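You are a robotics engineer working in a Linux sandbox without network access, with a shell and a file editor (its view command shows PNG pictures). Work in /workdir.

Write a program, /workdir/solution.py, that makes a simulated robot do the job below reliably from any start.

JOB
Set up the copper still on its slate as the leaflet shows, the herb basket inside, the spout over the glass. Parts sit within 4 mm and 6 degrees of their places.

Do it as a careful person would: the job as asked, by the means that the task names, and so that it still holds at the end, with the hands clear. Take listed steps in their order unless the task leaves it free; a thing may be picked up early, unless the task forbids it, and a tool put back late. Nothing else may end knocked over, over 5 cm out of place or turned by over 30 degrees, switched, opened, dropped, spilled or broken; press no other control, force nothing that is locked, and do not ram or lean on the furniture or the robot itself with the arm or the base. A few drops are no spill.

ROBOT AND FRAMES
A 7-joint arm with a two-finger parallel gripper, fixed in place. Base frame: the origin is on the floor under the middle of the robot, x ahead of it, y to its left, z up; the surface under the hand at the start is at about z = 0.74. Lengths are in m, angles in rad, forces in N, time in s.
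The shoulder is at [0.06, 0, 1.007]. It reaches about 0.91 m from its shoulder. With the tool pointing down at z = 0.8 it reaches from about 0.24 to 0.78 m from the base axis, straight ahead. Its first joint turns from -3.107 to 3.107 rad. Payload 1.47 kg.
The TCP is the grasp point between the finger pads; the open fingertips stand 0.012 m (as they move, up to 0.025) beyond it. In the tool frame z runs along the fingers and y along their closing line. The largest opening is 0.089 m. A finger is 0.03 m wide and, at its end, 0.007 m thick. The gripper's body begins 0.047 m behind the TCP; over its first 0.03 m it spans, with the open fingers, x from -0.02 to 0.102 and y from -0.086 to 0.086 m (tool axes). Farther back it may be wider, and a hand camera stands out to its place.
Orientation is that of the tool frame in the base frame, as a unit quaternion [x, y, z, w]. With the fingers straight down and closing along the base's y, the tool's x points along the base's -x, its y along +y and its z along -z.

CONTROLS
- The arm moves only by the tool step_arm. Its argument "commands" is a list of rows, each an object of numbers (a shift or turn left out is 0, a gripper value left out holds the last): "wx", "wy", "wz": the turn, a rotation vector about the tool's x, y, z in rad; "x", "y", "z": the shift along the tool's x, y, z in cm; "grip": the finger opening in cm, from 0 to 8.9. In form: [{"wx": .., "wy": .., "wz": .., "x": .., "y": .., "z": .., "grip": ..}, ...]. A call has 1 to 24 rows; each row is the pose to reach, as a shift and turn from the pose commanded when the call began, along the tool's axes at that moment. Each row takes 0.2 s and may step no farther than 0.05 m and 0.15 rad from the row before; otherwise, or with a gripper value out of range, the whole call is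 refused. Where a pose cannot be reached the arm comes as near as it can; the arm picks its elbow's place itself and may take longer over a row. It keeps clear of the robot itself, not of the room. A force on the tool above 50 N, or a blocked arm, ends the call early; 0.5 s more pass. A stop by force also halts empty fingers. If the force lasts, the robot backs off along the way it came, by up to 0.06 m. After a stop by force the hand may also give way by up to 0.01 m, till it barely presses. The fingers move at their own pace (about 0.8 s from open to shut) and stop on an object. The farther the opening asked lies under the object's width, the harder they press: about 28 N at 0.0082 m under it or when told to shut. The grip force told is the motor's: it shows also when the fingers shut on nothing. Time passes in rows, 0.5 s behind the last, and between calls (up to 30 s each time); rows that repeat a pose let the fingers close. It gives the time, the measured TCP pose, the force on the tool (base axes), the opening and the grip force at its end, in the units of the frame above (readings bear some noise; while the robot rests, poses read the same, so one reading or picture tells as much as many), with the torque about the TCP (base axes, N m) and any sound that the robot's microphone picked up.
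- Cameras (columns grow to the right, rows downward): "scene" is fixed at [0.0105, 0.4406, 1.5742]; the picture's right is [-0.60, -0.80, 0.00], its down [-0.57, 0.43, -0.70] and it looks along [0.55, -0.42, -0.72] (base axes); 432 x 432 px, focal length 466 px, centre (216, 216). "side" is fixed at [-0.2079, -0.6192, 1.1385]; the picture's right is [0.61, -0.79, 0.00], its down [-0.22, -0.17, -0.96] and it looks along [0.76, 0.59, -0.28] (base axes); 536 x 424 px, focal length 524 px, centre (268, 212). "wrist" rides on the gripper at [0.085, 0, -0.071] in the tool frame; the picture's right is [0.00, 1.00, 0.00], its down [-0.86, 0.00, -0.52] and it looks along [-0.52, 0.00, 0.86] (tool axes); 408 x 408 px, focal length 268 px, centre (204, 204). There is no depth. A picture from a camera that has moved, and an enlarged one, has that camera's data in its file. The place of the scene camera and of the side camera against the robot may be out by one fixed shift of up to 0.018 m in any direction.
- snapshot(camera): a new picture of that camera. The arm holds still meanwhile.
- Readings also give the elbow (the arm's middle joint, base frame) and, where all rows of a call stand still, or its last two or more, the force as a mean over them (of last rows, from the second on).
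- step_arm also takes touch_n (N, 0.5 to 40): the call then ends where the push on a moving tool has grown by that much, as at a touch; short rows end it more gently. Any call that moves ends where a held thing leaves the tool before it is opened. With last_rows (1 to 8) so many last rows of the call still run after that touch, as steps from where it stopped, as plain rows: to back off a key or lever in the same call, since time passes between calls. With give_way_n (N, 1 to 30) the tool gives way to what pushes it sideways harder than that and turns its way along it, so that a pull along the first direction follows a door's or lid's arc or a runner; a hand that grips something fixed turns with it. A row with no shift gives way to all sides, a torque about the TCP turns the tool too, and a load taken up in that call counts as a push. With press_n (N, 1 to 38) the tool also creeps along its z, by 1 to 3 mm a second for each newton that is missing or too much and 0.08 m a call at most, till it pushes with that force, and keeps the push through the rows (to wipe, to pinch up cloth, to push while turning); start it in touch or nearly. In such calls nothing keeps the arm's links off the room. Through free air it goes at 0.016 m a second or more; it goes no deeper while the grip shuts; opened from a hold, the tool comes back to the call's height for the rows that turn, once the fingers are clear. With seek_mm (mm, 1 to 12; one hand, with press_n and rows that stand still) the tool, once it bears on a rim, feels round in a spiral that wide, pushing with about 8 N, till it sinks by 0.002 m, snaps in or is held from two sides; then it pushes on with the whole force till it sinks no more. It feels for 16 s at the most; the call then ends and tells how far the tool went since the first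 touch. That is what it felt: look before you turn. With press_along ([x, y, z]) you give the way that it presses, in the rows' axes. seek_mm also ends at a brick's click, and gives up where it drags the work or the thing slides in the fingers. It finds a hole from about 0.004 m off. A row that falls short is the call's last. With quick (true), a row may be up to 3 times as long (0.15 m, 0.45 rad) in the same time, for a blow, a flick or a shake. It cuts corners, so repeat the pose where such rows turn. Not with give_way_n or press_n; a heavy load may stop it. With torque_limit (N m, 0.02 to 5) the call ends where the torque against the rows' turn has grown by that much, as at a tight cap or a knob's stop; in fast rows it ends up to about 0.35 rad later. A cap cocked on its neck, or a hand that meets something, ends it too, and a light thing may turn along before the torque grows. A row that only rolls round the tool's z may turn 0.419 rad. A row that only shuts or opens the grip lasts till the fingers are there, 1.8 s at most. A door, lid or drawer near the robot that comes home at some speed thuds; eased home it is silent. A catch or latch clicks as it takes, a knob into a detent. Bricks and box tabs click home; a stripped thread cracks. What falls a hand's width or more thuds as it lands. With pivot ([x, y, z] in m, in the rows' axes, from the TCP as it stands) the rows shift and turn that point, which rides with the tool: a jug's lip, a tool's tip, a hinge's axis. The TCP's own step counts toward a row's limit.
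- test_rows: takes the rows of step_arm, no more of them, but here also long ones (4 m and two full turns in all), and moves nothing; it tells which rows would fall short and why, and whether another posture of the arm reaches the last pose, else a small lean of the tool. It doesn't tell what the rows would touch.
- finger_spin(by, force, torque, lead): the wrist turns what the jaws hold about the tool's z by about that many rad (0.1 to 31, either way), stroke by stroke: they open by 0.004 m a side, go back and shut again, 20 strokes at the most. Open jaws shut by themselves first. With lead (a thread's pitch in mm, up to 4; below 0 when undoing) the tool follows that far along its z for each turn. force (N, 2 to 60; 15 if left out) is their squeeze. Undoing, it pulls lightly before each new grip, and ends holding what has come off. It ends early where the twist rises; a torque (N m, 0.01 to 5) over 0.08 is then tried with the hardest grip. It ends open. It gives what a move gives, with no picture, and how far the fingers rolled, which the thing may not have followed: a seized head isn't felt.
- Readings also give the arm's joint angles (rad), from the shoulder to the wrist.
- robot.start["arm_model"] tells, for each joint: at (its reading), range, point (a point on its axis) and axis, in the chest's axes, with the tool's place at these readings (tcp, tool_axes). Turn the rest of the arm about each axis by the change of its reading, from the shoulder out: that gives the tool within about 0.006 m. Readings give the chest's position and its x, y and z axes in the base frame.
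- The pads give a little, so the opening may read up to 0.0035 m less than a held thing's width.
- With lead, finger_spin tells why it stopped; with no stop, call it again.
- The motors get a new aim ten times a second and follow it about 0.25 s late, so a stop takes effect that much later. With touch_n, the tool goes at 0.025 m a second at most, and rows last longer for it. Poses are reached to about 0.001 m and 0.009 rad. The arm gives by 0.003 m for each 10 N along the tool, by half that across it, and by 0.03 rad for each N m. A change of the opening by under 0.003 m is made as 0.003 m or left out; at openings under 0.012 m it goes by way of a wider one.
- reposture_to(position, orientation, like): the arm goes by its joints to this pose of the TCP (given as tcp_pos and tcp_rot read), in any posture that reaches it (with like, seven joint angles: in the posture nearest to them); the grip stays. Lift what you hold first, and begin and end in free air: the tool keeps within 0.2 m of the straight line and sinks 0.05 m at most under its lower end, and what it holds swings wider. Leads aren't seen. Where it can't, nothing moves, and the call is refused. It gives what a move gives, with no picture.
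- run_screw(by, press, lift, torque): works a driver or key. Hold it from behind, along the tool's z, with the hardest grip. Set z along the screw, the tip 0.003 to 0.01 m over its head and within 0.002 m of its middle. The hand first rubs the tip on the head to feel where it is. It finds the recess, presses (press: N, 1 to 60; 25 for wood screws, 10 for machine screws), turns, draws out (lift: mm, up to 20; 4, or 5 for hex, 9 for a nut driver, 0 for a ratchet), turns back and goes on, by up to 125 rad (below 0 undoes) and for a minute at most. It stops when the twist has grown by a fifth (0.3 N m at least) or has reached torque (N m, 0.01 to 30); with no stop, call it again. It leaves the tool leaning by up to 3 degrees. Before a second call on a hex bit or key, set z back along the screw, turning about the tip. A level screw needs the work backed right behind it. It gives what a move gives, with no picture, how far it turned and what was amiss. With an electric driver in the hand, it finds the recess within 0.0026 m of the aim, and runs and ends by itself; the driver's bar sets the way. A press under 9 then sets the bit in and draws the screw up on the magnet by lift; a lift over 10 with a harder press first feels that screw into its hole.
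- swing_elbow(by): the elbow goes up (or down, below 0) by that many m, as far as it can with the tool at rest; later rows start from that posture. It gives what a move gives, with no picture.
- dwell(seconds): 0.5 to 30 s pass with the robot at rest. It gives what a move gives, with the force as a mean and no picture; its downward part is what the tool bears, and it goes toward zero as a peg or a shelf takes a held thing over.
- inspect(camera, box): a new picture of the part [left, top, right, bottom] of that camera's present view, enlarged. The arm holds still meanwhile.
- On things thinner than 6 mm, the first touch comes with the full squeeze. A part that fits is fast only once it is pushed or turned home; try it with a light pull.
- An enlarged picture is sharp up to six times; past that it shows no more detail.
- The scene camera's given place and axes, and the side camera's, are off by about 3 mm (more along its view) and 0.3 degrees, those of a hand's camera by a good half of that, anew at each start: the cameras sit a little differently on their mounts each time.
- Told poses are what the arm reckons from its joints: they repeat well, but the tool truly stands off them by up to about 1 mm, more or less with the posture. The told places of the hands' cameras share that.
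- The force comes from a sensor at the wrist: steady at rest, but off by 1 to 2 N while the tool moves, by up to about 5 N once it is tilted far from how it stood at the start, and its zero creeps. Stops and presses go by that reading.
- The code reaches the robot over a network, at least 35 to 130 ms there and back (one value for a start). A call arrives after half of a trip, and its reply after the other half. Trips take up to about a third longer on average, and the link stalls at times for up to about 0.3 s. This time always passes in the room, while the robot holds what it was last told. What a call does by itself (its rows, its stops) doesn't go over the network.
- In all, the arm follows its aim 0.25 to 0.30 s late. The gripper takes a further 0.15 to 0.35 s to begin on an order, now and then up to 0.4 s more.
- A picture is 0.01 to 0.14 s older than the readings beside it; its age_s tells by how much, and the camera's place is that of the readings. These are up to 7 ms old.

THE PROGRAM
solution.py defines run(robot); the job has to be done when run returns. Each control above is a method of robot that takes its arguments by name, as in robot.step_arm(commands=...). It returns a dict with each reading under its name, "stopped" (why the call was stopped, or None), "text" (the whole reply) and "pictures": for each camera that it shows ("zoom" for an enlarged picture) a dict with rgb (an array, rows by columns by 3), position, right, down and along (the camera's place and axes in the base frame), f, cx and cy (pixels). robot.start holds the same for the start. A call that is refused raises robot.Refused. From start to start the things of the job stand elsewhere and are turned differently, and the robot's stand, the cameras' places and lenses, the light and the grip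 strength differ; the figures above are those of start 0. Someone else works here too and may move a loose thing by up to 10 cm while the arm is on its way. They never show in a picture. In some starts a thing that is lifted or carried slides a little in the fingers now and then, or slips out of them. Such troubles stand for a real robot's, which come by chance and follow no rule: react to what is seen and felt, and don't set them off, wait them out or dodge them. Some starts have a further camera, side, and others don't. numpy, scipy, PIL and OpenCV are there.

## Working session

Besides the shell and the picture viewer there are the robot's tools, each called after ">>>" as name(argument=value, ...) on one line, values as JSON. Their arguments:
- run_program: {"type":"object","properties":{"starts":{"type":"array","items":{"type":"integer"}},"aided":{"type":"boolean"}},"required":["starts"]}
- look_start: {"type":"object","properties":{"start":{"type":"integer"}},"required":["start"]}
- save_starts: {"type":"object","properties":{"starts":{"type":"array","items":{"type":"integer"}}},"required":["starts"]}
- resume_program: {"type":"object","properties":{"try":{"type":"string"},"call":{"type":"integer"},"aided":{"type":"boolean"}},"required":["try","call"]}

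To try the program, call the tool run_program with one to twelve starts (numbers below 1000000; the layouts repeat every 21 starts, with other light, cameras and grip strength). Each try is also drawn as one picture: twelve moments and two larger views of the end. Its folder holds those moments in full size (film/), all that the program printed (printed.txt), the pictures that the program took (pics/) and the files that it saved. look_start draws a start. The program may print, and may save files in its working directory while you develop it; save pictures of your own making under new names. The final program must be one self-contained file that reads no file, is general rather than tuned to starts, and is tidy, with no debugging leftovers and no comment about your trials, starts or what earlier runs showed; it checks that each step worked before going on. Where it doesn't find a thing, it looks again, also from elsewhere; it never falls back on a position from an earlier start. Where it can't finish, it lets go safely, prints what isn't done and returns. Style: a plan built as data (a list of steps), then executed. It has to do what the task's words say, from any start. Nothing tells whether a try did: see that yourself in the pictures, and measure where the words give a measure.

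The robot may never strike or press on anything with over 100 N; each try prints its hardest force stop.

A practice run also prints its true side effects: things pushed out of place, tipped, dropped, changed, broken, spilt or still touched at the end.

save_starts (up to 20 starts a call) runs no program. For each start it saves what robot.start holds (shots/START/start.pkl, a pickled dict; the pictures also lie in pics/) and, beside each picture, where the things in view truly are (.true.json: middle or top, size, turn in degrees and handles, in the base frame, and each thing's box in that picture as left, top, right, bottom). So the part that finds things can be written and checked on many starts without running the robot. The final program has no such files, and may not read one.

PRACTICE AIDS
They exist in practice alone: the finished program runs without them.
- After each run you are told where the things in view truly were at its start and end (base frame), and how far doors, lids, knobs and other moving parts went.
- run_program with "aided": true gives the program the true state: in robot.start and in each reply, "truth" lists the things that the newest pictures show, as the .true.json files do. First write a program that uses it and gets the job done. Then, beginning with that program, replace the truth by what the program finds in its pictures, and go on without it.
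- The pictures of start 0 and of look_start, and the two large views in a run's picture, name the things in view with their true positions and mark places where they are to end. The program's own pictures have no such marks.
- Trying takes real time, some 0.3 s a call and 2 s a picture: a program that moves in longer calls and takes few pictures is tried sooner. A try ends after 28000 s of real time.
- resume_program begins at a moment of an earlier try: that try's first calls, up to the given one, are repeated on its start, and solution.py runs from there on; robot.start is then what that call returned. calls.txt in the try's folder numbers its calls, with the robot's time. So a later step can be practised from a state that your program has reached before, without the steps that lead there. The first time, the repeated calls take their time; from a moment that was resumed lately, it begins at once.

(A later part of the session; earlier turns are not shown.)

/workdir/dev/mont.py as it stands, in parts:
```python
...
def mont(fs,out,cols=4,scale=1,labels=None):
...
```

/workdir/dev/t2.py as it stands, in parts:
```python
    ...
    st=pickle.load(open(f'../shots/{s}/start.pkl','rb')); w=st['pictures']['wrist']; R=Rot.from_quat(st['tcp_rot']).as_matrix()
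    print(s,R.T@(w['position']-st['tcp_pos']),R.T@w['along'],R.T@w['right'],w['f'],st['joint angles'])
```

View /workdir/pics/m.png

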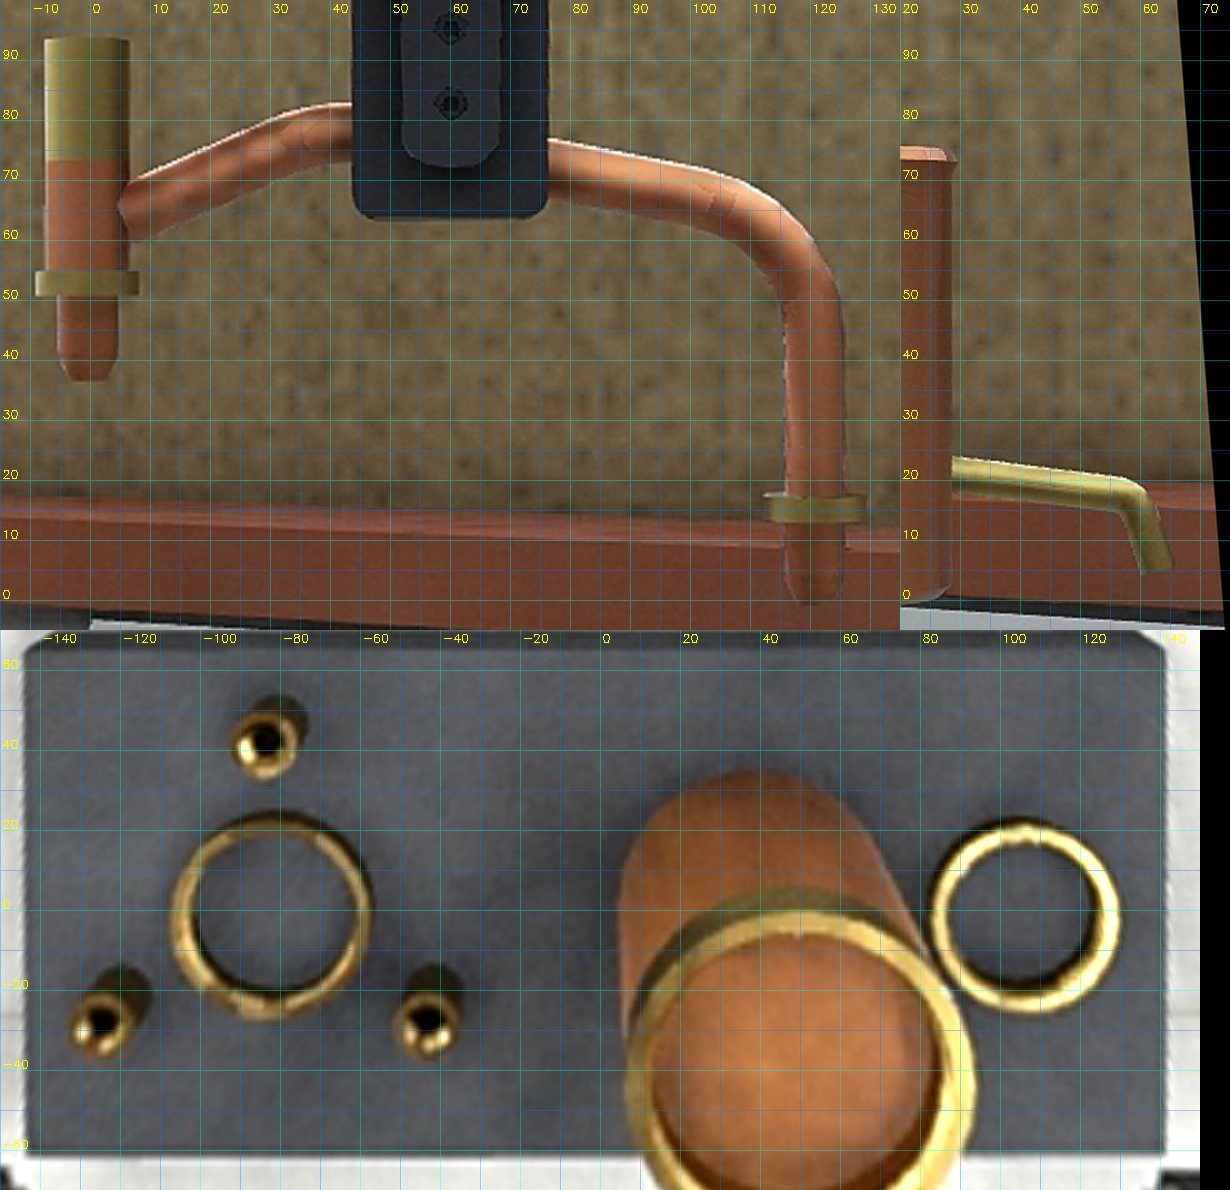

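View /workdir/pics/m2.png

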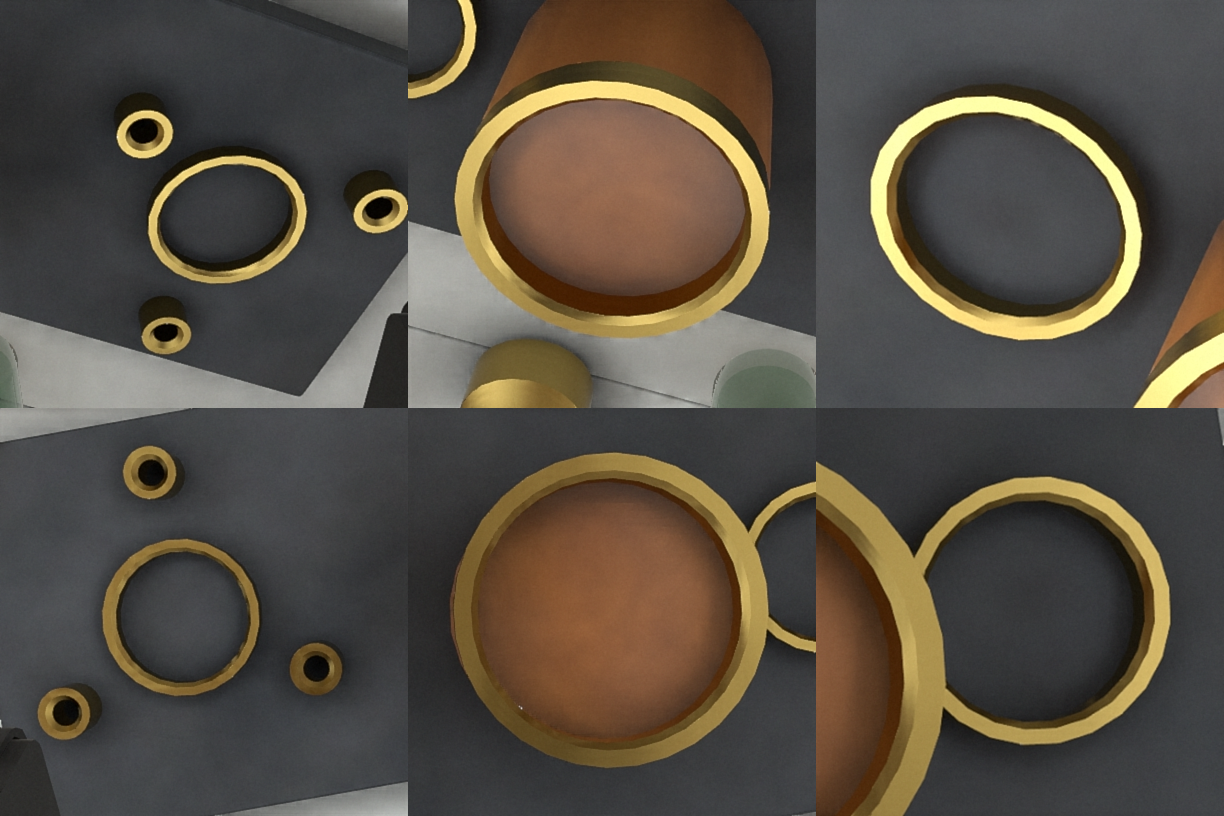

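```bash
cd /workdir/dev; cat > t3.py <<'E'
import pickle,numpy as np
from scipy.spatial.transform import Rotation as Rot
np.set_printoptions(precision=4,suppress=True)
L=pickle.load(open(f'../runs/006_start0/log.pkl','rb'))
for l in L:
    if l['cam']=='wrist' and ('full' in l['tag'] or 'held' in l['tag']):
        w=l['pic'];R=l['R']; print(l['tag'],R.T@(w['position']-l['p']),R.T@w['along'],R.T@w['right'],w['age_s'])
E
python3 t3.py
cat > m1_shapes.py <<'E'
"""Sets up the copper still on its slate, in the order of the leaflet.

Every thing on the table is known as a solid model. The hand's camera finds the things by
matching these models, and measures each part and its seat again just before they meet.
Lengths are in metres, apart from the model tables, which are in millimetres.
"""
import itertools
from dataclasses import dataclass, field

import cv2
import numpy as np
from scipy.spatial.transform import Rotation

MM = 1e-3
TABLE = 0.74
X, Y, Z = np.eye(3)


# ---------------------------------------------------------------- poses

def unit(v):
    return v / (np.linalg.norm(v, axis=-1, keepdims=True) + 1e-12)


def turn(vector):
    return cv2.Rodrigues(np.asarray(vector, float))[0]


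def turn_vector(matrix):
    return Rotation.from_matrix(matrix).as_rotvec()


def wrapped(angle, period=2 * np.pi):
    return (angle + period / 2) % period - period / 2


def pose(position=(0, 0, 0), axes=np.eye(3)):
    T = np.eye(4)
    T[:3, :3], T[:3, 3] = axes, position
    return T


def inverse(T):
    return pose(-T[:3, :3].T @ T[:3, 3], T[:3, :3].T)


def carry(T, points):
    return points @ T[:3, :3].T + T[:3, 3]


def shifted(T, shift):
    return pose(T[:3, 3] + shift, T[:3, :3])


def nudged(T, twist, pivot):
    """T turned by twist[3:] about the pivot and shifted by twist[:3]."""
    R = turn(twist[3:])
    return pose(pivot + twist[:3] + R @ (T[:3, 3] - pivot), R @ T[:3, :3])


def heading(T):
    return np.arctan2(T[1, 0] - T[0, 1], T[0, 0] + T[1, 1])


def lean(T):
    return np.arccos(np.clip(T[2, 2], -1, 1))


def upright(position, yaw=0.0):
    return pose(position, turn(Z * yaw))


def circle(count):
    angles = (np.arange(count) + 0.5) * 2 * np.pi / count
    return np.c_[np.cos(angles), np.sin(angles), np.zeros(count)]


def between(a, b, spacing):
    """Evenly spread points on the line from a to b."""
    count = max(1, round(np.linalg.norm(b - a) / spacing))
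    return a + ((np.arange(count) + 0.5) / count)[:, None] * (b - a)


# ---------------------------------------------------------------- solids
# A solid gives its signed distance from points, its skin (points and normals)
# and the edges that an eye sees on it (points and directions).

class Turned:
    """A solid of revolution; its outline (r, z) runs out along the bottom, up, and back in."""
    CELL = 0.25 * MM
    RIM = 12 * MM

    def __init__(self, colour, outline, at=(0, 0)):
        self.colour = colour
        self.at = np.array([*at, 0]) * MM
        self.corners = np.array(outline, float) * MM
        self.ends = np.roll(self.corners, -1, axis=0)
        self.normals = unit(self.ends - self.corners)[:, ::-1] * [1, -1]
        self.on_axis = (self.corners[:, 0] == 0) & (self.ends[:, 0] == 0)
        self.table = None

    def tabulate(self):
        self.low = np.array([0, self.corners[:, 1].min() - self.RIM])
        shape = ((self.corners.max(0) + self.RIM - self.low) / self.CELL).astype(int) + 1
        cells = np.indices(shape).transpose(1, 2, 0) * self.CELL + self.low
        gap, inside = np.full(shape, np.inf), np.zeros(shape, bool)
        for a, b in zip(self.corners[~self.on_axis], self.ends[~self.on_axis]):
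            share = np.clip((cells - a) @ (b - a) / ((b - a) @ (b - a)), 0, 1)
            gap = np.minimum(gap, np.linalg.norm(cells - a - share[..., None] * (b - a), axis=-1))
            if a[1] != b[1]:
                r = a[0] + (cells[..., 1] - a[1]) * (b[0] - a[0]) / (b[1] - a[1])
                inside ^= ((a[1] > cells[..., 1]) != (b[1] > cells[..., 1])) & (cells[..., 0] < r)
        self.table = np.where(inside, -gap, gap)

    def distance(self, points):
        if self.table is None:
            self.tabulate()
        i = np.hypot(points[..., 0] - self.at[0], points[..., 1] - self.at[1]) / self.CELL
        j = (points[..., 2] - self.low[1]) / self.CELL
        ii, jj = np.minimum(i, self.table.shape[0] - 1), np.clip(j, 0, self.table.shape[1] - 1)
        inner = self.table[(ii + 0.5).astype(int), (jj + 0.5).astype(int)]
        beyond = np.hypot(i - ii, j - jj) * self.CELL
        return np.where(beyond > 0, np.maximum(np.hypot(inner, beyond), beyond + self.RIM), inner)

    def skin(self, spacing):
        for a, b, n in zip(*(v[~self.on_axis] for v in (self.corners, self.ends, self.normals))):
            for r, z in between(a, b, spacing):
                ring = circle(max(4, round(2 * np.pi * r / spacing)))
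                yield self.at + ring * r + Z * z, ring * n[0] + Z * n[1]

    def edges(self, eye, spacing):
        eye = eye - self.at
        for k, (r, z) in enumerate(self.corners):
            if r == 0:
                continue
            ring = circle(max(12, round(2 * np.pi * r / spacing)))
            sight = eye - (ring * r + Z * z)
            before, after = (((ring * n[0] + Z * n[1]) * sight).sum(1) > 0
                             for n in (self.normals[k - 1], self.normals[k]))
            sharp = self.normals[k - 1] @ self.normals[k] < 0.8
            ring = ring[before | after if sharp else before != after]
            yield self.at + ring * r + Z * z, np.cross(Z, ring)
        for a, b, n in zip(self.corners, self.ends, self.normals):
            cosine = (n[0] * a[0] + n[1] * (a[1] - eye[2])) / (n[0] * np.hypot(*eye[:2]) + 1e-12)
            if abs(cosine) < 1 and a[0] > 0:
                for side in (-1, 1):
                    angle = np.arctan2(eye[1], eye[0]) + side * np.arccos(cosine)
                    plane = np.array([[np.cos(angle), np.sin(angle), 0], Z])
                    points = between(a, b, spacing) @ plane
                    yield self.at + points, np.tile(unit(b - a) @ plane, (len(points), 1))


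class Tube:
    """A round tube along a path of points (x, z) in the plane y = 0."""

    def __init__(self, colour, radius, path):
        self.colour, self.radius = colour, radius * MM
        points = np.insert(np.array(path, float), 1, 0, axis=1) * MM
        self.runs = list(zip(points, points[1:]))

    def distance(self, points):
        gap = np.inf
        for a, b in self.runs:
            share = np.clip((points - a) @ (b - a) / ((b - a) @ (b - a)), 0, 1)
            gap = np.minimum(gap, np.linalg.norm(points - a - share[..., None] * (b - a), axis=-1))
        return gap - self.radius

    def skin(self, spacing):
        for a, b in self.runs:
            ring = circle(8)[:, :2] @ np.array([Y, np.cross(unit(b - a), Y)])
            for middle in between(a, b, spacing):
                yield middle + ring * self.radius, ring

    def edges(self, eye, spacing):
        for a, b in self.runs:
            middles = between(a, b, spacing)
            across = unit(np.cross(b - a, eye - middles)) * self.radius
            for side in (-1, 1):
                yield middles + side * across, np.tile(unit(b - a), (len(middles), 1))


class Block:
    """A box between two corners, in a frame of its own if one is given."""

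    def __init__(self, colour, low, high, frame=np.eye(4)):
        self.colour = colour
        self.half = (np.array(high) - low) * MM / 2
        self.frame = frame @ pose((np.array(high) + low) * MM / 2)

    def distance(self, points):
        over = abs((points - self.frame[:3, 3]) @ self.frame[:3, :3]) - self.half
        return np.linalg.norm(np.maximum(over, 0), axis=-1) + np.minimum(over.max(-1), 0)

    def skin(self, spacing):
        for axis, side in itertools.product(range(3), (-1, 1)):
            spans = [np.linspace(-h, h, int(np.ceil(2 * h / spacing)) + 1) for h in self.half]
            spans[axis] = [side * self.half[axis]]
            points = np.stack(np.meshgrid(*spans), -1).reshape(-1, 3)
            yield carry(self.frame, points), np.tile(side * self.frame[:3, axis], (len(points), 1))

    def edges(self, eye, spacing):
        eye = carry(inverse(self.frame), eye)
        for axis, sides in itertools.product(range(3), itertools.product((-1, 1), repeat=2)):
            signs = np.insert(sides, axis, 0)
            if (signs * eye > self.half).any():
                reach = np.eye(3)[axis] * self.half
                points = between(signs * self.half - reach, signs * self.half + reach, spacing)
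                yield carry(self.frame, points), np.tile(self.frame[:3, axis], (len(points), 1))


class Shape:
    """A rigid thing made of solids. It looks the same after a turn by its period (0: any turn)."""

    def __init__(self, solids, period=0.0, spacing=3 * MM):
        self.solids, self.period = solids, period
        patches = [(p, n, [s.colour] * len(p)) for s in solids for p, n in s.skin(spacing)]
        points, normals, colours = (np.concatenate(column) for column in zip(*patches))
        outside = self.distance(points + normals * 0.4 * MM) > 0
        self.points, self.normals, self.colours = points[outside], normals[outside], colours[outside]
        self.middle = (points.min(0) + points.max(0)) / 2
        if period < 2 * np.pi:
            self.middle[:2] = 0
        self.radius = np.linalg.norm(points - self.middle, axis=1).max()

    def distance(self, points):
        return np.min([solid.distance(points) for solid in self.solids], axis=0)

    def hides(self, points, eye):
        """Which of the points this shape hides from the eye (both in the shape's frame)."""
        rays = unit(eye - points)
        nearest = ((self.middle - points) * rays).sum(1)
        miss = np.linalg.norm(points + rays * nearest[:, None] - self.middle, axis=1)
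        half = np.sqrt(np.maximum(self.radius ** 2 - miss ** 2, 0))
        reach = np.maximum(nearest - half, 0.8 * MM)
        end = np.minimum(nearest + half, np.linalg.norm(eye - points, axis=1))
        hidden, live = np.zeros(len(points), bool), np.flatnonzero(reach < end)
        while len(live):
            gap = self.distance(points[live] + rays[live] * reach[live, None])
            hidden[live] = gap < -0.25 * MM
            reach[live] += np.maximum(gap, 1.2 * MM)
            live = live[~hidden[live] & (reach[live] < end[live])]
        return hidden

    def edges(self, eye, spacing):
        """Points and directions of the edges that show from the eye."""
        found = [edge for solid in self.solids for edge in solid.edges(eye, spacing)]
        points, directions = (np.concatenate(column) for column in zip(*found))
        shown = ~self.hides(points, eye)
        return points[shown], directions[shown]


# ---------------------------------------------------------------- the still and what stands by it
E
cat > m2_models.py <<'E'
from m1_shapes import *
def models(G):
  ...
E
cat > m3_vision.py <<'E'
from m1_shapes import *
# ---------------------------------------------------------------- measuring in pictures

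class View:
    """One picture with its camera, and the solids (shape, pose) that may stand in its way."""

    def __init__(self, picture, mount_error=np.eye(4), screens=()):
        self.rgb = np.asarray(picture['rgb'], np.float32)
        axes = np.array([picture[key] for key in ('right', 'down', 'along')]).T
        self.told = pose(picture['position'], Rotation.from_matrix(axes).as_matrix())
        self.camera = self.told @ mount_error
        self.f = picture['f']
        self.centre = np.array([picture['cx'], picture['cy']]) - 0.5
        self.size = np.array(self.rgb.shape[1::-1])
        self.screens = list(screens)
        self.tone = cv2.GaussianBlur(np.log(self.rgb + 25), (0, 0), 0.7)
        self.fields = {}

    @property
    def eye(self):
        return self.camera[:3, 3]

    def project(self, points):
        local = (points - self.eye) @ self.camera[:3, :3]
        return self.centre + self.f * local[..., :2] / np.maximum(local[..., 2:], 1e-3)

    def scale(self, point):
        """Pixels to the metre at the point."""
        return self.f / max((point - self.eye) @ self.camera[:3, 2], 0.02)

    def shows(self, points, margin=4):
        pixels = self.project(points)
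        shown = ((pixels > margin) & (pixels < self.size - 1 - margin)).all(1)
        for shape, T in self.screens:
            back = inverse(T)
            shown[shown] = ~shape.hides(carry(back, points[shown]), carry(back, self.eye))
        return shown

    def edges(self, shape, T, spacing):
        """The shape's edges in this picture: points, pixels and normals in the picture."""
        points, directions = shape.edges(carry(inverse(T), self.eye), spacing)
        points, directions = carry(T, points), directions @ T[:3, :3].T
        shown = self.shows(points)
        points, directions = points[shown], directions[shown]
        pixels = self.project(points)
        along = unit(self.project(points + directions * 0.1 * MM) - pixels)
        return points, pixels, along[:, ::-1] * [1, -1]

    def edge_field(self, blur):
        blur = round(max(blur, 0.5) * 2) / 2
        if blur not in self.fields:
            self.fields[blur] = edge_field(self.tone, blur)
        return self.fields[blur]

    def edge_offsets(self, pixels, normals, reach):
        """For each pixel, how far along its normal the picture's edge lies, and how clear it is."""
        steps = np.arange(-reach - 1.5, reach + 1.6, 0.5)
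        along = normals[:, ::-1] * [1, -1]
        line = pixels[:, None] + steps[None, :, None] * normals[:, None]
        tones = sum(sample(self.tone, line + k * along[:, None]) for k in (-2, -1, 0, 1, 2)) / 5
        slope, steps = np.linalg.norm(tones[:, 2:] - tones[:, :-2], axis=-1), steps[1:-1]
        left, middle, right = slope[:, :-2], slope[:, 1:-1], slope[:, 2:]
        clear = middle ** 2 / (middle ** 2 + EDGE_CONTRAST ** 2)
        merit = np.where((middle >= left) & (middle > right), clear, 0)
        merit = merit * np.sqrt(middle) * np.exp(-0.5 * (steps[1:-1] / (0.5 * reach)) ** 2)
        best = np.arange(len(pixels)), merit.argmax(1)
        bend = np.maximum(2 * middle[best] - left[best] - right[best], 1e-6)
        offsets = steps[1:-1][best[1]] + np.clip(0.25 * (right[best] - left[best]) / bend, -0.5, 0.5)
        return offsets, np.where(merit[best] > 0, clear[best], 0)


EDGE_CONTRAST = 0.03


def sample(image, pixels):
    pixels = pixels.astype(np.float32)
    return cv2.remap(image, pixels[..., 0], pixels[..., 1], cv2.INTER_LINEAR)


def edge_field(tone, blur):
    """Edge strength (0 to 1) times the cosine and the sine of twice the edge's direction."""
    gx, gy = (cv2.Sobel(tone, cv2.CV_32F, *order, scale=1 / 8) for order in ((1, 0), (0, 1)))
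    xx, yy, xy = (gx * gx).sum(-1), (gy * gy).sum(-1), (gx * gy).sum(-1)
    both = np.dstack([xx - yy, 2 * xy]) / (xx + yy + EDGE_CONTRAST ** 2)[..., None]
    both = cv2.GaussianBlur(both, (0, 0), blur) * np.hypot(1, blur / 1.2)
    return both / np.hypot(1, np.linalg.norm(both, axis=-1, keepdims=True)).astype(np.float32)


def doubled(normals):
    return np.c_[normals[:, 0] ** 2 - normals[:, 1] ** 2, 2 * normals[:, 0] * normals[:, 1]]


def twist_grid(*ranges):
    """All sums of the given twists: each range is (twist, how many times either way)."""
    counts = np.array(list(itertools.product(*(range(-n, n + 1) for _, n in ranges))), float)
    return counts @ np.array([twist for twist, _ in ranges])


def search(shape, T, views, twists, grain):
    """The twist of T about the shape's middle that lays its edges best on those of the views."""
    pivot = carry(T, shape.middle)
    turns = Rotation.from_rotvec(twists[:, 3:]).as_matrix()
    total, count = np.zeros(len(twists)), 1e-9
    for view in views:
        points, _, normals = view.edges(shape, T, shape.radius / 10)
        if len(points):
            moved = (points - pivot) @ turns.transpose(0, 2, 1) + pivot + twists[:, None, :3]
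            seen = sample(view.edge_field(0.6 * grain * view.scale(pivot)), view.project(moved))
            total += (seen * doubled(normals)).sum((1, 2))
            count += len(points)
    return nudged(T, twists[total.argmax()], pivot), total.max() / count


def edge_terms(view, shape, T, pivot, reach):
    """Linear terms of the fit: rows by twist about the pivot, misses (both in metres), weights."""
    scale = view.scale(pivot)
    points, pixels, normals = view.edges(shape, T, np.clip(8 / scale, 1 * MM, 6 * MM))
    if not len(points):
        return np.zeros((0, 6)), np.zeros(0), np.zeros(0)
    reach = max(reach * scale, 2.0)
    offsets, clear = view.edge_offsets(pixels, normals, reach)
    moves = [view.project(points + axis * 1e-5) - pixels for axis in (X, Y, Z)]
    pull = np.stack([(move * normals).sum(1) for move in moves], 1) / (1e-5 * scale)
    weights = clear * np.maximum(1 - (offsets / reach) ** 2, 0) ** 2
    return np.c_[pull, np.cross(points - pivot, pull)], offsets / scale, weights


EDGE_NOISE = 0.6 * MM
REACHES = np.array([2.0, 1.3, 0.8, 0.5, 0.5]) * MM


def refine(shape, T, views, freedom, pivot=None):
    """Fits T to the edges. freedom lists twists, each as large as that error is likely.

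    Gives the pose and the share of the model's edges that the pictures confirm."""
    pivot = carry(T, shape.middle) if pivot is None else pivot
    amounts, fitted = np.zeros(len(freedom)), T
    for reach in REACHES:
        terms = [edge_terms(view, shape, fitted, pivot, reach) for view in views]
        rows, misses, weights = (np.concatenate(column) for column in zip(*terms))
        if len(weights) < 15:
            return T, 0.0
        rows = rows @ freedom.T / EDGE_NOISE
        amounts += np.linalg.solve(rows.T * weights @ rows + np.eye(len(freedom)),
                                   rows.T * weights @ misses / EDGE_NOISE - amounts)
        fitted = nudged(T, amounts @ freedom, pivot)
    return fitted, weights.mean()


def shift_by(vector):
    return np.r_[vector, 0, 0, 0]


def turn_by(vector):
    return np.r_[0, 0, 0, vector]
E
```

```text
slate full [ 0.0851  0.0004 -0.0701] [-0.519   0.001   0.8547] [-0.0002  1.     -0.0014] 0.033
slate full [ 0.0845  0.0006 -0.0702] [-0.5179 -0.0024  0.8554] [-0.0018  1.      0.0017] 0.026
slate full [ 0.0848 -0.0003 -0.07  ] [-0.5159 -0.0018  0.8567] [-0.0006  1.      0.0018] 0.049
slate full [ 0.0856 -0.0001 -0.0701] [-0.516   0.0004  0.8566] [ 0.0006  1.     -0.0002] 0.026
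slate full [ 0.0841 -0.0005 -0.0702] [-0.5171 -0.0022  0.8559] [-0.0009  1.      0.0021] 0.041
leaflet full [ 0.0855  0.0001 -0.0701] [-0.5162  0.0008  0.8564] [-0.0011  1.     -0.0017] 0.025
holder full [ 0.0857  0.0004 -0.07  ] [-0.5192 -0.0002  0.8547] [-0.0001  1.      0.0002] 0.02
holder full [ 0.0855 -0.0002 -0.07  ] [-0.5158  0.0006  0.8567] [-0.0016  1.     -0.0017] 0.032
herb basket held [ 0.0844  0.0003 -0.07  ] [-0.5176 -0.0012  0.8557] [-0.0008  1.      0.0011] 0.048
swan neck pipe held [ 0.0845  0.0006 -0.0701] [-0.5172 -0.0018  0.8559] [-0.001   1.      0.0014] 0.044
cooling pot held [ 0.0855  0.0005 -0.0697] [-0.5185  0.0017  0.8551] [-0.0006  1.0001 -0.0024] 0.039
```

```bash
cd /workdir/dev; cat > geo.py <<'E'
from m1_shapes import *
G=dict(
 sl_t=13., ring_x=-80., ring_o=24.6, ring_m=22.2, ring_i=21., ring_h=6., ring_c=1.3,
 leg_R=46., sock_o=7.5, sock_m=5.5, sock_i=3.8, sock_h=11., sock_c=2.,
 st_x=40., st_o=34., st_m=31., st_i=29., st_top=77., st_c=2., st_band=69., st_floor=66.,
 gl_x=105., gl_o=23., gl_m=20.5, gl_i=19., gl_h=6., gl_c=1.3, sl_a=145., sl_b=65.,
 b_r=20., b_sh=20., b_cr=8., b_cz=27.5, b_nr=6., b_nz=31.5, b_wr=3.6, b_top=37.5,
 g_r0=18., g_r1=20., g_h=44., g_i1=18.3, g_i0=16.3, g_f=6.,
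 t_o=42., t_m=38.5, t_i=36.8, t_lo=41., t_hi=56., t_c=2., t_R=46., t_r=3.3, t_top=54.,
 B_foot=36., B_step=9., B1=43.5, B2=46., B3=47., B4=46., B5=42.5, B6=35., B_nz=60., B_n=25., B_fl=28.5, B_f0=63., B_f1=66., B_top=78., B_m=24.5, B_i=22., B_c=1.,
 k_r=21., k_f0=34., k_f1=36., k_fr=24., k_in=20.3, k_hz=38., k_kr=6., k_top=55., k_tr=4.5,
 d_s=29.3, d_sz=15., d1=33.5, d2=36., d3=34.5, d4=26., d5=13., d_nz=55., d_n=9.5, d_top=72., d_m=7.2, d_i=5.5, d_c=2.,
 p_r=28., p_top=75., p_lip=28.8, p_lm=27.5, p_i=26., p_w=62., p_n=9.5, p_ntop=95., p_m=7.2, p_ni=5.5, p_c=2., p_sr=2.5, p_z0=21., p_z1=17.5, p_x1=58., p_x2=62.5,
 n_L=120., n_r=5., n_cr=8.5, n_c0=14., n_c1=18., n_dz=37., n_tr=7., n_top=93., n_m=4.5, n_i=3.2, n_za=63.5, n_zb=76.3,n_zc=77.6,n_zd=77.4, n_ze=67.6, n_zf=64.8,n_xg=117.5, n_br=73.,
 m_r=15., m_lo=21., m_top=32., m_i=13.2, m_sr=2.7, m_cz=17.5,
 h_x0=-20., h_x1=190., h_w=25., h_t=12., h_r=11., h_a=67., h_b=30., h_cx=170., h_c=32., h_cr=8.,
)
def models(g):
  from types import SimpleNamespace
  g=SimpleNamespace(**g); t=g.sl_t
  def ring(o,m,i,h,c,at,z0=t,col='brass'): return Turned(col,[(i,z0),(o,z0),(o,z0+h),(m,z0+h),(i,z0+h-c)],at)
  legs=np.array([(np.cos(a),np.sin(a)) for a in np.radians([90,210,330])])
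  M={}
  M['slate']=lambda:Shape([Block('slate',(-g.sl_a,-g.sl_b,0),(g.sl_a,g.sl_b,t)),
    ring(g.ring_o,g.ring_m,g.ring_i,g.ring_h,g.ring_c,(g.ring_x,0)),ring(g.gl_o,g.gl_m,g.gl_i,g.gl_h,g.gl_c,(g.gl_x,0)),
    *[ring(g.sock_o,g.sock_m,g.sock_i,g.sock_h,g.sock_c,l*g.leg_R+(g.ring_x,0)) for l in legs],
    Turned('copper',[(0,t),(g.st_o,t),(g.st_o,g.st_band),(g.st_i,g.st_band),(g.st_i,g.st_floor),(0,g.st_floor)],(g.st_x,0)),
    ring(g.st_o,g.st_m,g.st_i,g.st_top-g.st_band,g.st_c,(g.st_x,0),g.st_band)],2*np.pi,5*MM)
  M['burner']=lambda:Shape([Turned('brass',[(0,0),(g.b_r-1.5,0),(g.b_r,1.5),(g.b_r,g.b_sh),(g.b_cr,g.b_cz),(g.b_nr,g.b_cz),(g.b_nr,g.b_nz),(0,g.b_nz)]),Turned('white',[(0,g.b_nz),(3,g.b_nz),(g.b_wr,g.b_top),(0,g.b_top)])])
  M['glass']=lambda:Shape([Turned('glass',[(0,0),(g.g_r0-2,0),(g.g_r0,2),(g.g_r1,g.g_h),(g.g_i1,g.g_h),(g.g_i0,g.g_f),(0,g.g_f)])])
  M['trivet']=lambda:Shape([ring(g.t_o,g.t_m,g.t_i,g.t_hi-g.t_lo,g.t_c,(0,0),g.t_lo,'iron'),*[Turned('iron',[(0,0),(1.8,0),(g.t_r,3.5),(g.t_r,g.t_top),(0,g.t_top)],l*g.t_R) for l in legs]],2*np.pi/3)
  M['boiler']=lambda:Shape([Turned('copper',[(0,0),(30,0),(g.B_foot,4),(g.B_foot,g.B_step),(g.B1,g.B_step+1),(g.B2,19),(g.B3,28),(g.B4,37),(g.B5,45),(g.B6,54),(g.B_n,g.B_nz),(g.B_n,g.B_f0),(g.B_fl,g.B_f0),(g.B_fl,g.B_f1),(g.B_n,g.B_f1),(g.B_n,g.B_top-g.B_c),(g.B_m,g.B_top),(g.B_i,g.B_top),(g.B_i,40),(0,40)])])
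  M['basket']=lambda:Shape([Turned('steel',[(0,0),(g.k_r-3,0),(g.k_r,3),(g.k_r,g.k_f0),(g.k_fr,g.k_f0),(g.k_fr,g.k_f1),(0,g.k_f1)]),Turned('herb',[(0,g.k_f1),(g.k_in,g.k_f1),(13,g.k_hz),(0,g.k_hz)]),Turned('steel',[(0,g.k_hz),(g.k_kr,g.k_hz),(g.k_kr,g.k_top-2),(g.k_tr,g.k_top),(0,g.k_top)])])
  M['dome']=lambda:Shape([Turned('copper',[(0,20),(26,20),(26,0),(g.d_s,0),(g.d_s,g.d_sz),(g.d1,21),(g.d2,29),(g.d3,37),(g.d4,46),(g.d5,52),(g.d_n,g.d_nz),(g.d_n,g.d_top),(g.d_m,g.d_top),(g.d_i,g.d_top-g.d_c),(g.d_i,50),(0,50)])])
  M['pot']=lambda:Shape([Turned('copper',[(0,0),(g.p_r-2,0),(g.p_r,2),(g.p_r,g.p_top-3),(g.p_lip,g.p_top-1.7),(g.p_lm,g.p_top),(g.p_i,g.p_top),(g.p_i,g.p_w),(g.p_n,g.p_w),(g.p_n,g.p_ntop),(g.p_m,g.p_ntop),(g.p_ni,g.p_ntop-g.p_c),(g.p_ni,70),(0,70)]),Tube('brass',g.p_sr,[(27,g.p_z0),(g.p_x1,g.p_z1),(g.p_x1+2,g.p_z1-2.5),(g.p_x2,6.5)])],2*np.pi)
  def spig(z,at): return [Turned('copper',[(0,z),(3.2,z),(g.n_r,z+4),(g.n_r,z+g.n_c0),(0,z+g.n_c0)],at),Turned('brass',[(0,z+g.n_c0),(g.n_cr,z+g.n_c0),(g.n_cr,z+g.n_c1),(0,z+g.n_c1)],at)]
  M['pipe']=lambda:Shape([*spig(0,(g.n_L,0)),*spig(g.n_dz,(0,0)),Turned('copper',[(0,g.n_dz+g.n_c1),(g.n_tr,g.n_dz+g.n_c1),(g.n_tr,g.n_br),(0,g.n_br)]),Turned('brass',[(g.n_i,g.n_br),(g.n_tr,g.n_br),(g.n_tr,g.n_top),(g.n_m,g.n_top),(g.n_i,g.n_top-1.5)]),
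     Tube('copper',g.n_r,[(4,g.n_za),(33,g.n_zb),(39,g.n_zc),(46,g.n_zd),(100,g.n_ze),(108,g.n_zf),(114,60.3),(g.n_xg,55),(g.n_L,47),(g.n_L,18)])],2*np.pi)
  M['thermometer']=lambda:Shape([Turned('steel',[(0,0),(1.3,0),(g.m_sr,3),(g.m_sr,g.m_cz),(g.m_r,g.m_lo),(g.m_r,g.m_top),(0,g.m_top)]),Turned('white',[(0,g.m_top-1),(g.m_i,g.m_top-1),(g.m_i,g.m_top),(0,g.m_top)])])
  def post(x,r,h,i): return Turned('wood',[(i,g.h_t),(r,g.h_t),(r,h),(i,h)],(x,0))
  M['holder']=lambda:Shape([Block('wood',(g.h_x0,-g.h_w,0),(g.h_x1,g.h_w,g.h_t)),post(0,g.h_r,g.h_a,6),post(g.n_L,g.h_r,g.h_b,6),post(g.h_cx,g.h_cr,g.h_c,3.5)],2*np.pi,5*MM)
  return M
E
cat > dbg.py <<'E'
import numpy as np,cv2
from m1_shapes import *
def overlay(view,items,up=1,gain=1.2):
    im=np.clip(view.rgb*gain,0,255).astype(np.uint8)
    if up!=1: im=cv2.resize(im,None,fx=up,fy=up,interpolation=cv2.INTER_CUBIC)
    for shape,T in items:
        p,px,n=view.edges(shape,T,np.clip(5/view.scale(carry(T,shape.middle)),.5e-3,8e-3))
        for u in px: cv2.circle(im,tuple(np.round(((u+.5)*up-.5)*16).astype(int)),12,(0,255,255),-1,cv2.LINE_AA,4)
    return im
E
cat > t4.py <<'E'
import pickle,time
from geo import *; from m3_vision import *; from dbg import *; from mont import mont
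np.set_printoptions(precision=2,suppress=True,linewidth=160)
L=pickle.load(open(f'../runs/006_start0/log.pkl','rb'))
S=models(G)['slate']()
T0=upright([.55,0,.74],-np.pi/2)
ims=[]
for i in range(0,20,4):
    V=[View(l['pic']) for l in L[i:i+4]]
    t=time.time()
    T,s=search(S,T0,V,twist_grid((shift_by(X*.001),4),(shift_by(Y*.001),4),(shift_by(Z*.001),3)),.001)
    T,q=refine(S,T,V,np.array([shift_by(X*.005),shift_by(Y*.005),shift_by(Z*.005),turn_by(Z*.02)]))
    print((T[:3,3]-T0[:3,3])*1000,np.degrees(heading(T)),s,q,time.time()-t)
    if i in(0,16): ims+=[overlay(v,[(S,T)]) for v in V]
mont(ims,'../pics/m.png',4)
E
python3 t4.py
```

```text
[0.29 0.71 2.53] -89.91261305230806 0.648788523326845 0.466482438755542 0.4614584445953369
[0.1  1.02 3.04] -89.939096103613 0.627623673322957 0.48893307589481305 0.46544814109802246
[-0.38  1.12  2.5 ] -90.01071881789846 0.6105291553407097 0.46638608440254053 0.5033912658691406
[-0.34  0.39 -0.3 ] -89.86895752323281 0.6148372389916297 0.4269510536829483 0.44088006019592285
[0.68 1.92 0.42] -89.89465935446873 0.6315647431575631 0.48665333495933966 0.5416269302368164
```

View /workdir/pics/m.png

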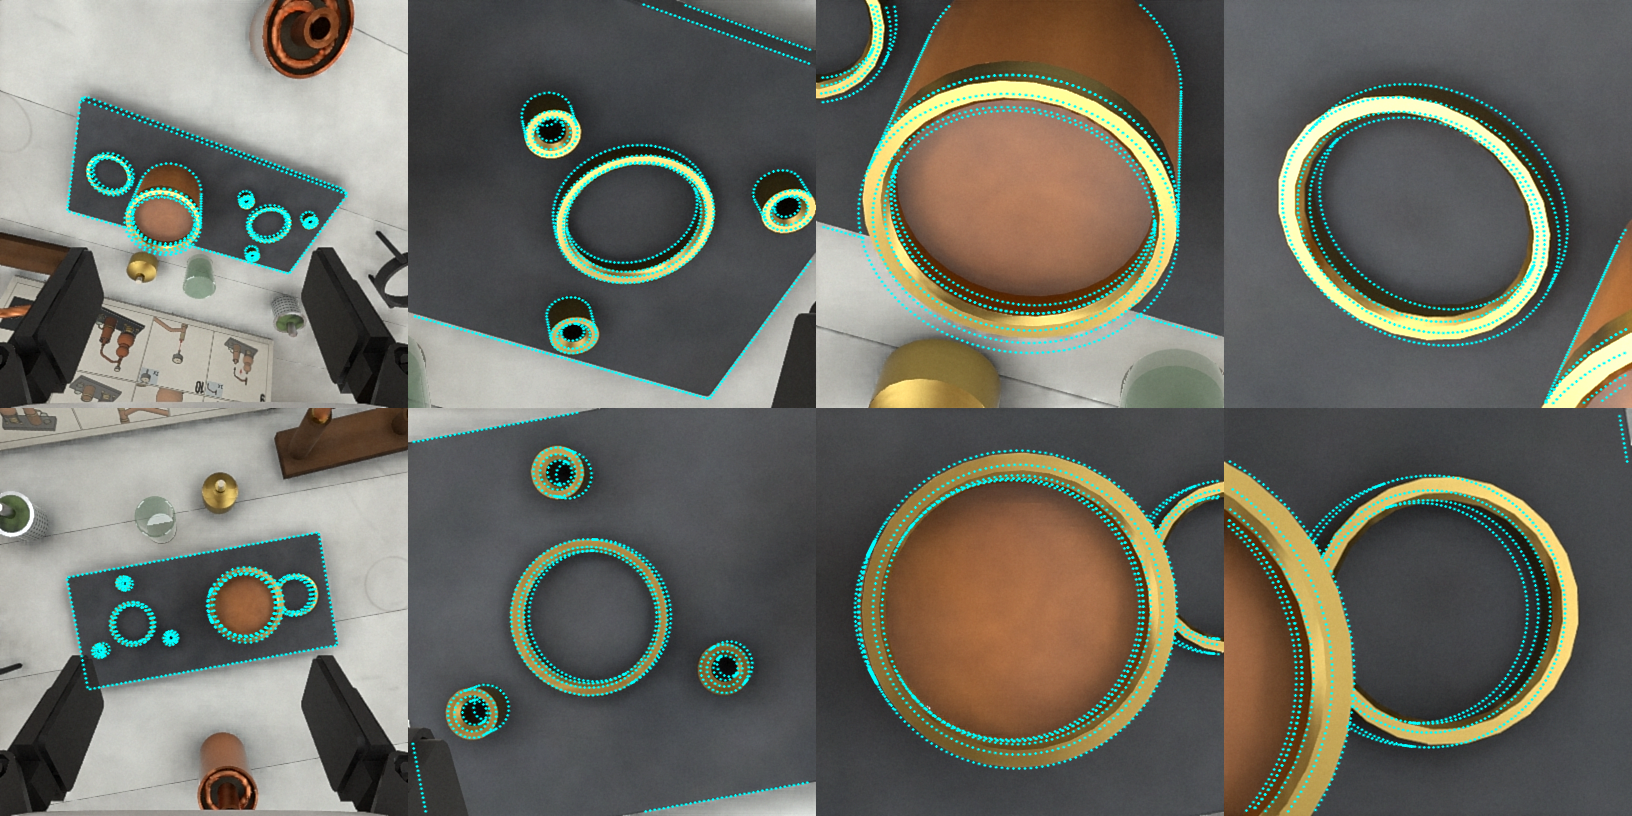

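```bash
cd /workdir/dev; cat > ba.py <<'E'
import pickle,time,json,os
import geo
from geo import *; from m3_vision import *; from dbg import *; from mont import mont
from scipy.spatial import cKDTree
np.set_printoptions(precision=2,suppress=True,linewidth=160)
if os.path.exists('G.json'): G.update(json.load(open('G.json')))
class Lite:
    def __init__(s,solids,*a): s.solids=solids
def lite(g,name):
    old=geo.Shape; geo.Shape=Lite
    try: return models(g)[name]()
    finally: geo.Shape=old
def alledges(S,eye,sp): return np.concatenate([e[0] for s in S.solids for e in s.edges(eye,sp)])
def bundle(name,keys,obs,mount,reaches,fit_mount=False,gsig=1.0):
    """obs: list of dict(pics,T,free(list of twists),screens, wrist(bool))"""
    G0={k:G[k] for k in keys}; nk=len(keys)
    for o in obs: o['a']=np.zeros(len(o['free'])); o['T0']=o['T'].copy()
    idx=np.cumsum([nk+6]+[len(o['free']) for o in obs])
    for reach in reaches:
        S=models(G)[name](); P=[lite({**G,k:G[k]+.02},name) for k in keys]
        N=idx[-1]; H=np.zeros((N,N)); b=np.zeros(N); ws=[];ms=[]
        for oi,o in enumerate(obs):
            T=o['T']; piv=carry(o['T0'],S.middle); o['q']=[]
            for pic in o['pics']:
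                v=View(pic,mount if o['wrist'] else np.eye(4),o.get('screens',()))
                rows,miss,w=edge_terms(v,S,T,piv,reach*MM)
                if not len(w): continue
                sp=np.clip(8/v.scale(piv),MM,6*MM)
                pts,_,_=v.edges(S,T,sp); loc=carry(inverse(T),pts); eye=carry(inverse(T),v.eye)
                J=np.zeros((len(w),N)); pull=rows[:,:3]
                for k,Sp in enumerate(P):
                    E=alledges(Sp,eye,sp); d,j=cKDTree(E).query(loc)
                    J[:,k]=np.where(d<1e-4,((E[j]-loc)@T[:3,:3].T*pull).sum(1)/.02,0)
                if fit_mount and o['wrist']:
                    Rc=v.camera[:3,:3]
                    J[:,nk:nk+3]=-pull@Rc*.002; J[:,nk+3:nk+6]=-np.cross(pts-v.eye,pull)@Rc*.003
                J[:,idx[oi]:idx[oi+1]]=rows@np.array(o['free']).T
                o['q'].append(w.mean()); ws.append(w);ms.append(miss)
                w=w/max(1,(1/v.scale(piv)/.0003))**2
                s=.0003
                H+=J.T*w@J/s**2; b+=J.T*w@miss/s**2
        cur=np.r_[[G[k]-G0[k] for k in keys],mount[:3,3]/.002,turn_vector(mount[:3,:3])/.003,*[o['a'] for o in obs]]
        pr=np.ones(N); pr[:nk]=1/gsig**2
        if not fit_mount: cur[nk:nk+6]=0
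        d=np.linalg.solve(H+np.diag(pr),b-pr*cur); sd=np.sqrt(np.diag(np.linalg.inv(H+np.diag(pr))))
        for k,x in zip(keys,d): G[k]+=float(np.clip(x,-.7,.7))
        if fit_mount: mount=mount@pose(d[nk:nk+3]*.002,turn(d[nk+3:nk+6]*.003))
        for oi,o in enumerate(obs):
            o['a']+=d[idx[oi]:idx[oi+1]]; o['T']=nudged(o['T0'],o['a']@np.array(o['free']),carry(o['T0'],S.middle))
    w=np.concatenate(ws);m=np.concatenate(ms)
    print(name,'q %.2f rms %.3f'%(w.mean(),1000*np.sqrt((w*m*m).sum()/w.sum())),' '.join('%s=%.2f(%.2f)'%(k,G[k],s) for k,s in zip(keys,sd)))
    if fit_mount: print('mount',mount[:3,3]*1000,np.degrees(turn_vector(mount[:3,:3])))
    return mount,models(G)[name]()
def save(): json.dump(G,open('G.json','w'))
E
cat > t4.py <<'E'
from ba import *
L=pickle.load(open(f'../runs/006_start0/log.pkl','rb'))
G.update(sl_t=15.5,gl_x=106,st_floor=67)
keys=[k for k in G if k.split('_')[0] in('sl','ring','leg','sock','st','gl') and k not in('sl_a','sl_b','st_top')]
for mode in ('cam','tcp'):
  obs=[]
  for i in range(0,20,4):
    pics=[dict(l['pic']) for l in L[i:i+4]]
    if mode=='tcp':
        l=L[i];C=pose(l['p'],l['R'])@pose([.085,0,-.07],np.array([[0,1,0],[-.8557,0,-.5175],[-.5175,0,.8557]]).T)
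        for p in pics: p.update(position=C[:3,3],right=C[:3,0],down=C[:3,1],along=C[:3,2])
    obs.append(dict(pics=pics,T=upright([.55,0,.74],-np.pi/2),wrist=True,free=[shift_by(X*.0005),shift_by(Y*.0005),shift_by(Z*.0005),turn_by(Z*.002),turn_by(X*.001),turn_by(Y*.001)]))
  mount,S=bundle('slate',keys,obs,np.eye(4),[3,2.5,2,1.5,1,1,.7,.5,.5,.5],True)
  for o in obs: print((o['T'][:3,3]-o['T0'][:3,3])*1000,turn_vector(o['T'][:3,:3]@o['T0'][:3,:3].T)*1000,np.array(o['q']))
  if mode=='cam':
    save(); pickle.dump(mount,open('mount0.pkl','wb'))
    mont([overlay(View(p,mount),[(S,o['T'])]) for o in (obs[0],obs[2]) for p in o['pics']],'../pics/m.png',4)
E
python3 t4.py
```

```text
slate q 0.75 rms 0.289 sl_t=17.55(0.05) ring_x=-80.51(0.05) ring_o=24.71(0.02) ring_m=22.00(0.02) ring_i=21.46(0.04) ring_h=6.19(0.05) ring_c=3.01(0.45) leg_R=45.98(0.02) sock_o=8.07(0.01) sock_m=3.88(0.03) sock_i=4.14(0.05) sock_h=11.05(0.05) sock_c=2.94(0.79) st_x=40.81(0.06) st_o=34.35(0.01) st_m=30.48(0.01) st_i=30.53(0.01) st_c=0.03(0.04) st_band=68.30(0.04) st_floor=66.00(0.05) gl_x=107.48(0.06) gl_o=22.70(0.02) gl_m=20.01(0.02) gl_i=19.97(0.03) gl_h=6.02(0.06) gl_c=1.33(0.98)
mount [ 0.98  0.13 -4.36] [-0.11 -0.07 -0.  ]
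[-0.31  1.52 -0.18] [1.59 0.41 0.68] [0.8  0.77 0.71 0.81]
[-0.42  1.19  0.32] [ 1.02 -0.04  0.69] [0.83 0.76 0.74 0.78]
[ 0.15  1.06 -0.34] [ 0.79 -2.03  0.24] [0.8  0.78 0.73 0.8 ]
[ 0.18  1.56 -0.08] [-0.4  -0.38  0.68] [0.78 0.81 0.59 0.54]
[-0.17  1.19 -0.16] [1.13 0.06 0.14] [0.8  0.79 0.72 0.72]
slate q 0.72 rms 0.290 sl_t=17.72(0.05) ring_x=-80.66(0.05) ring_o=24.73(0.02) ring_m=22.01(0.02) ring_i=22.16(0.04) ring_h=6.00(0.05) ring_c=3.39(0.95) leg_R=45.99(0.02) sock_o=8.09(0.01) sock_m=3.84(0.03) sock_i=4.13(0.05) sock_h=10.88(0.05) sock_c=3.37(0.79) st_x=40.65(0.05) st_o=34.37(0.01) st_m=30.50(0.01) st_i=30.49(0.01) st_c=-0.03(0.03) st_band=72.17(0.04) st_floor=66.09(0.04) gl_x=107.49(0.05) gl_o=22.68(0.02) gl_m=19.98(0.02) gl_i=20.08(0.02) gl_h=5.88(0.07) gl_c=-0.72(0.10)
mount [ 1.02  0.3  -4.5 ] [-0.09 -0.14  0.01]
[-0.16  0.3  -0.54] [-0.57  1.29  0.92] [0.78 0.75 0.67 0.58]
[-0.28  0.55  0.06] [0.59 0.57 1.71] [0.82 0.76 0.69 0.7 ]
[-0.2   0.31  0.12] [-0.26 -0.62 -0.21] [0.77 0.75 0.62 0.56]
[-0.21  0.31  0.12] [-0.51  0.21 -0.59] [0.77 0.85 0.72 0.73]
[0.26 0.12 0.14] [ 0.48  0.72 -0.47] [0.8  0.82 0.68 0.59]
```

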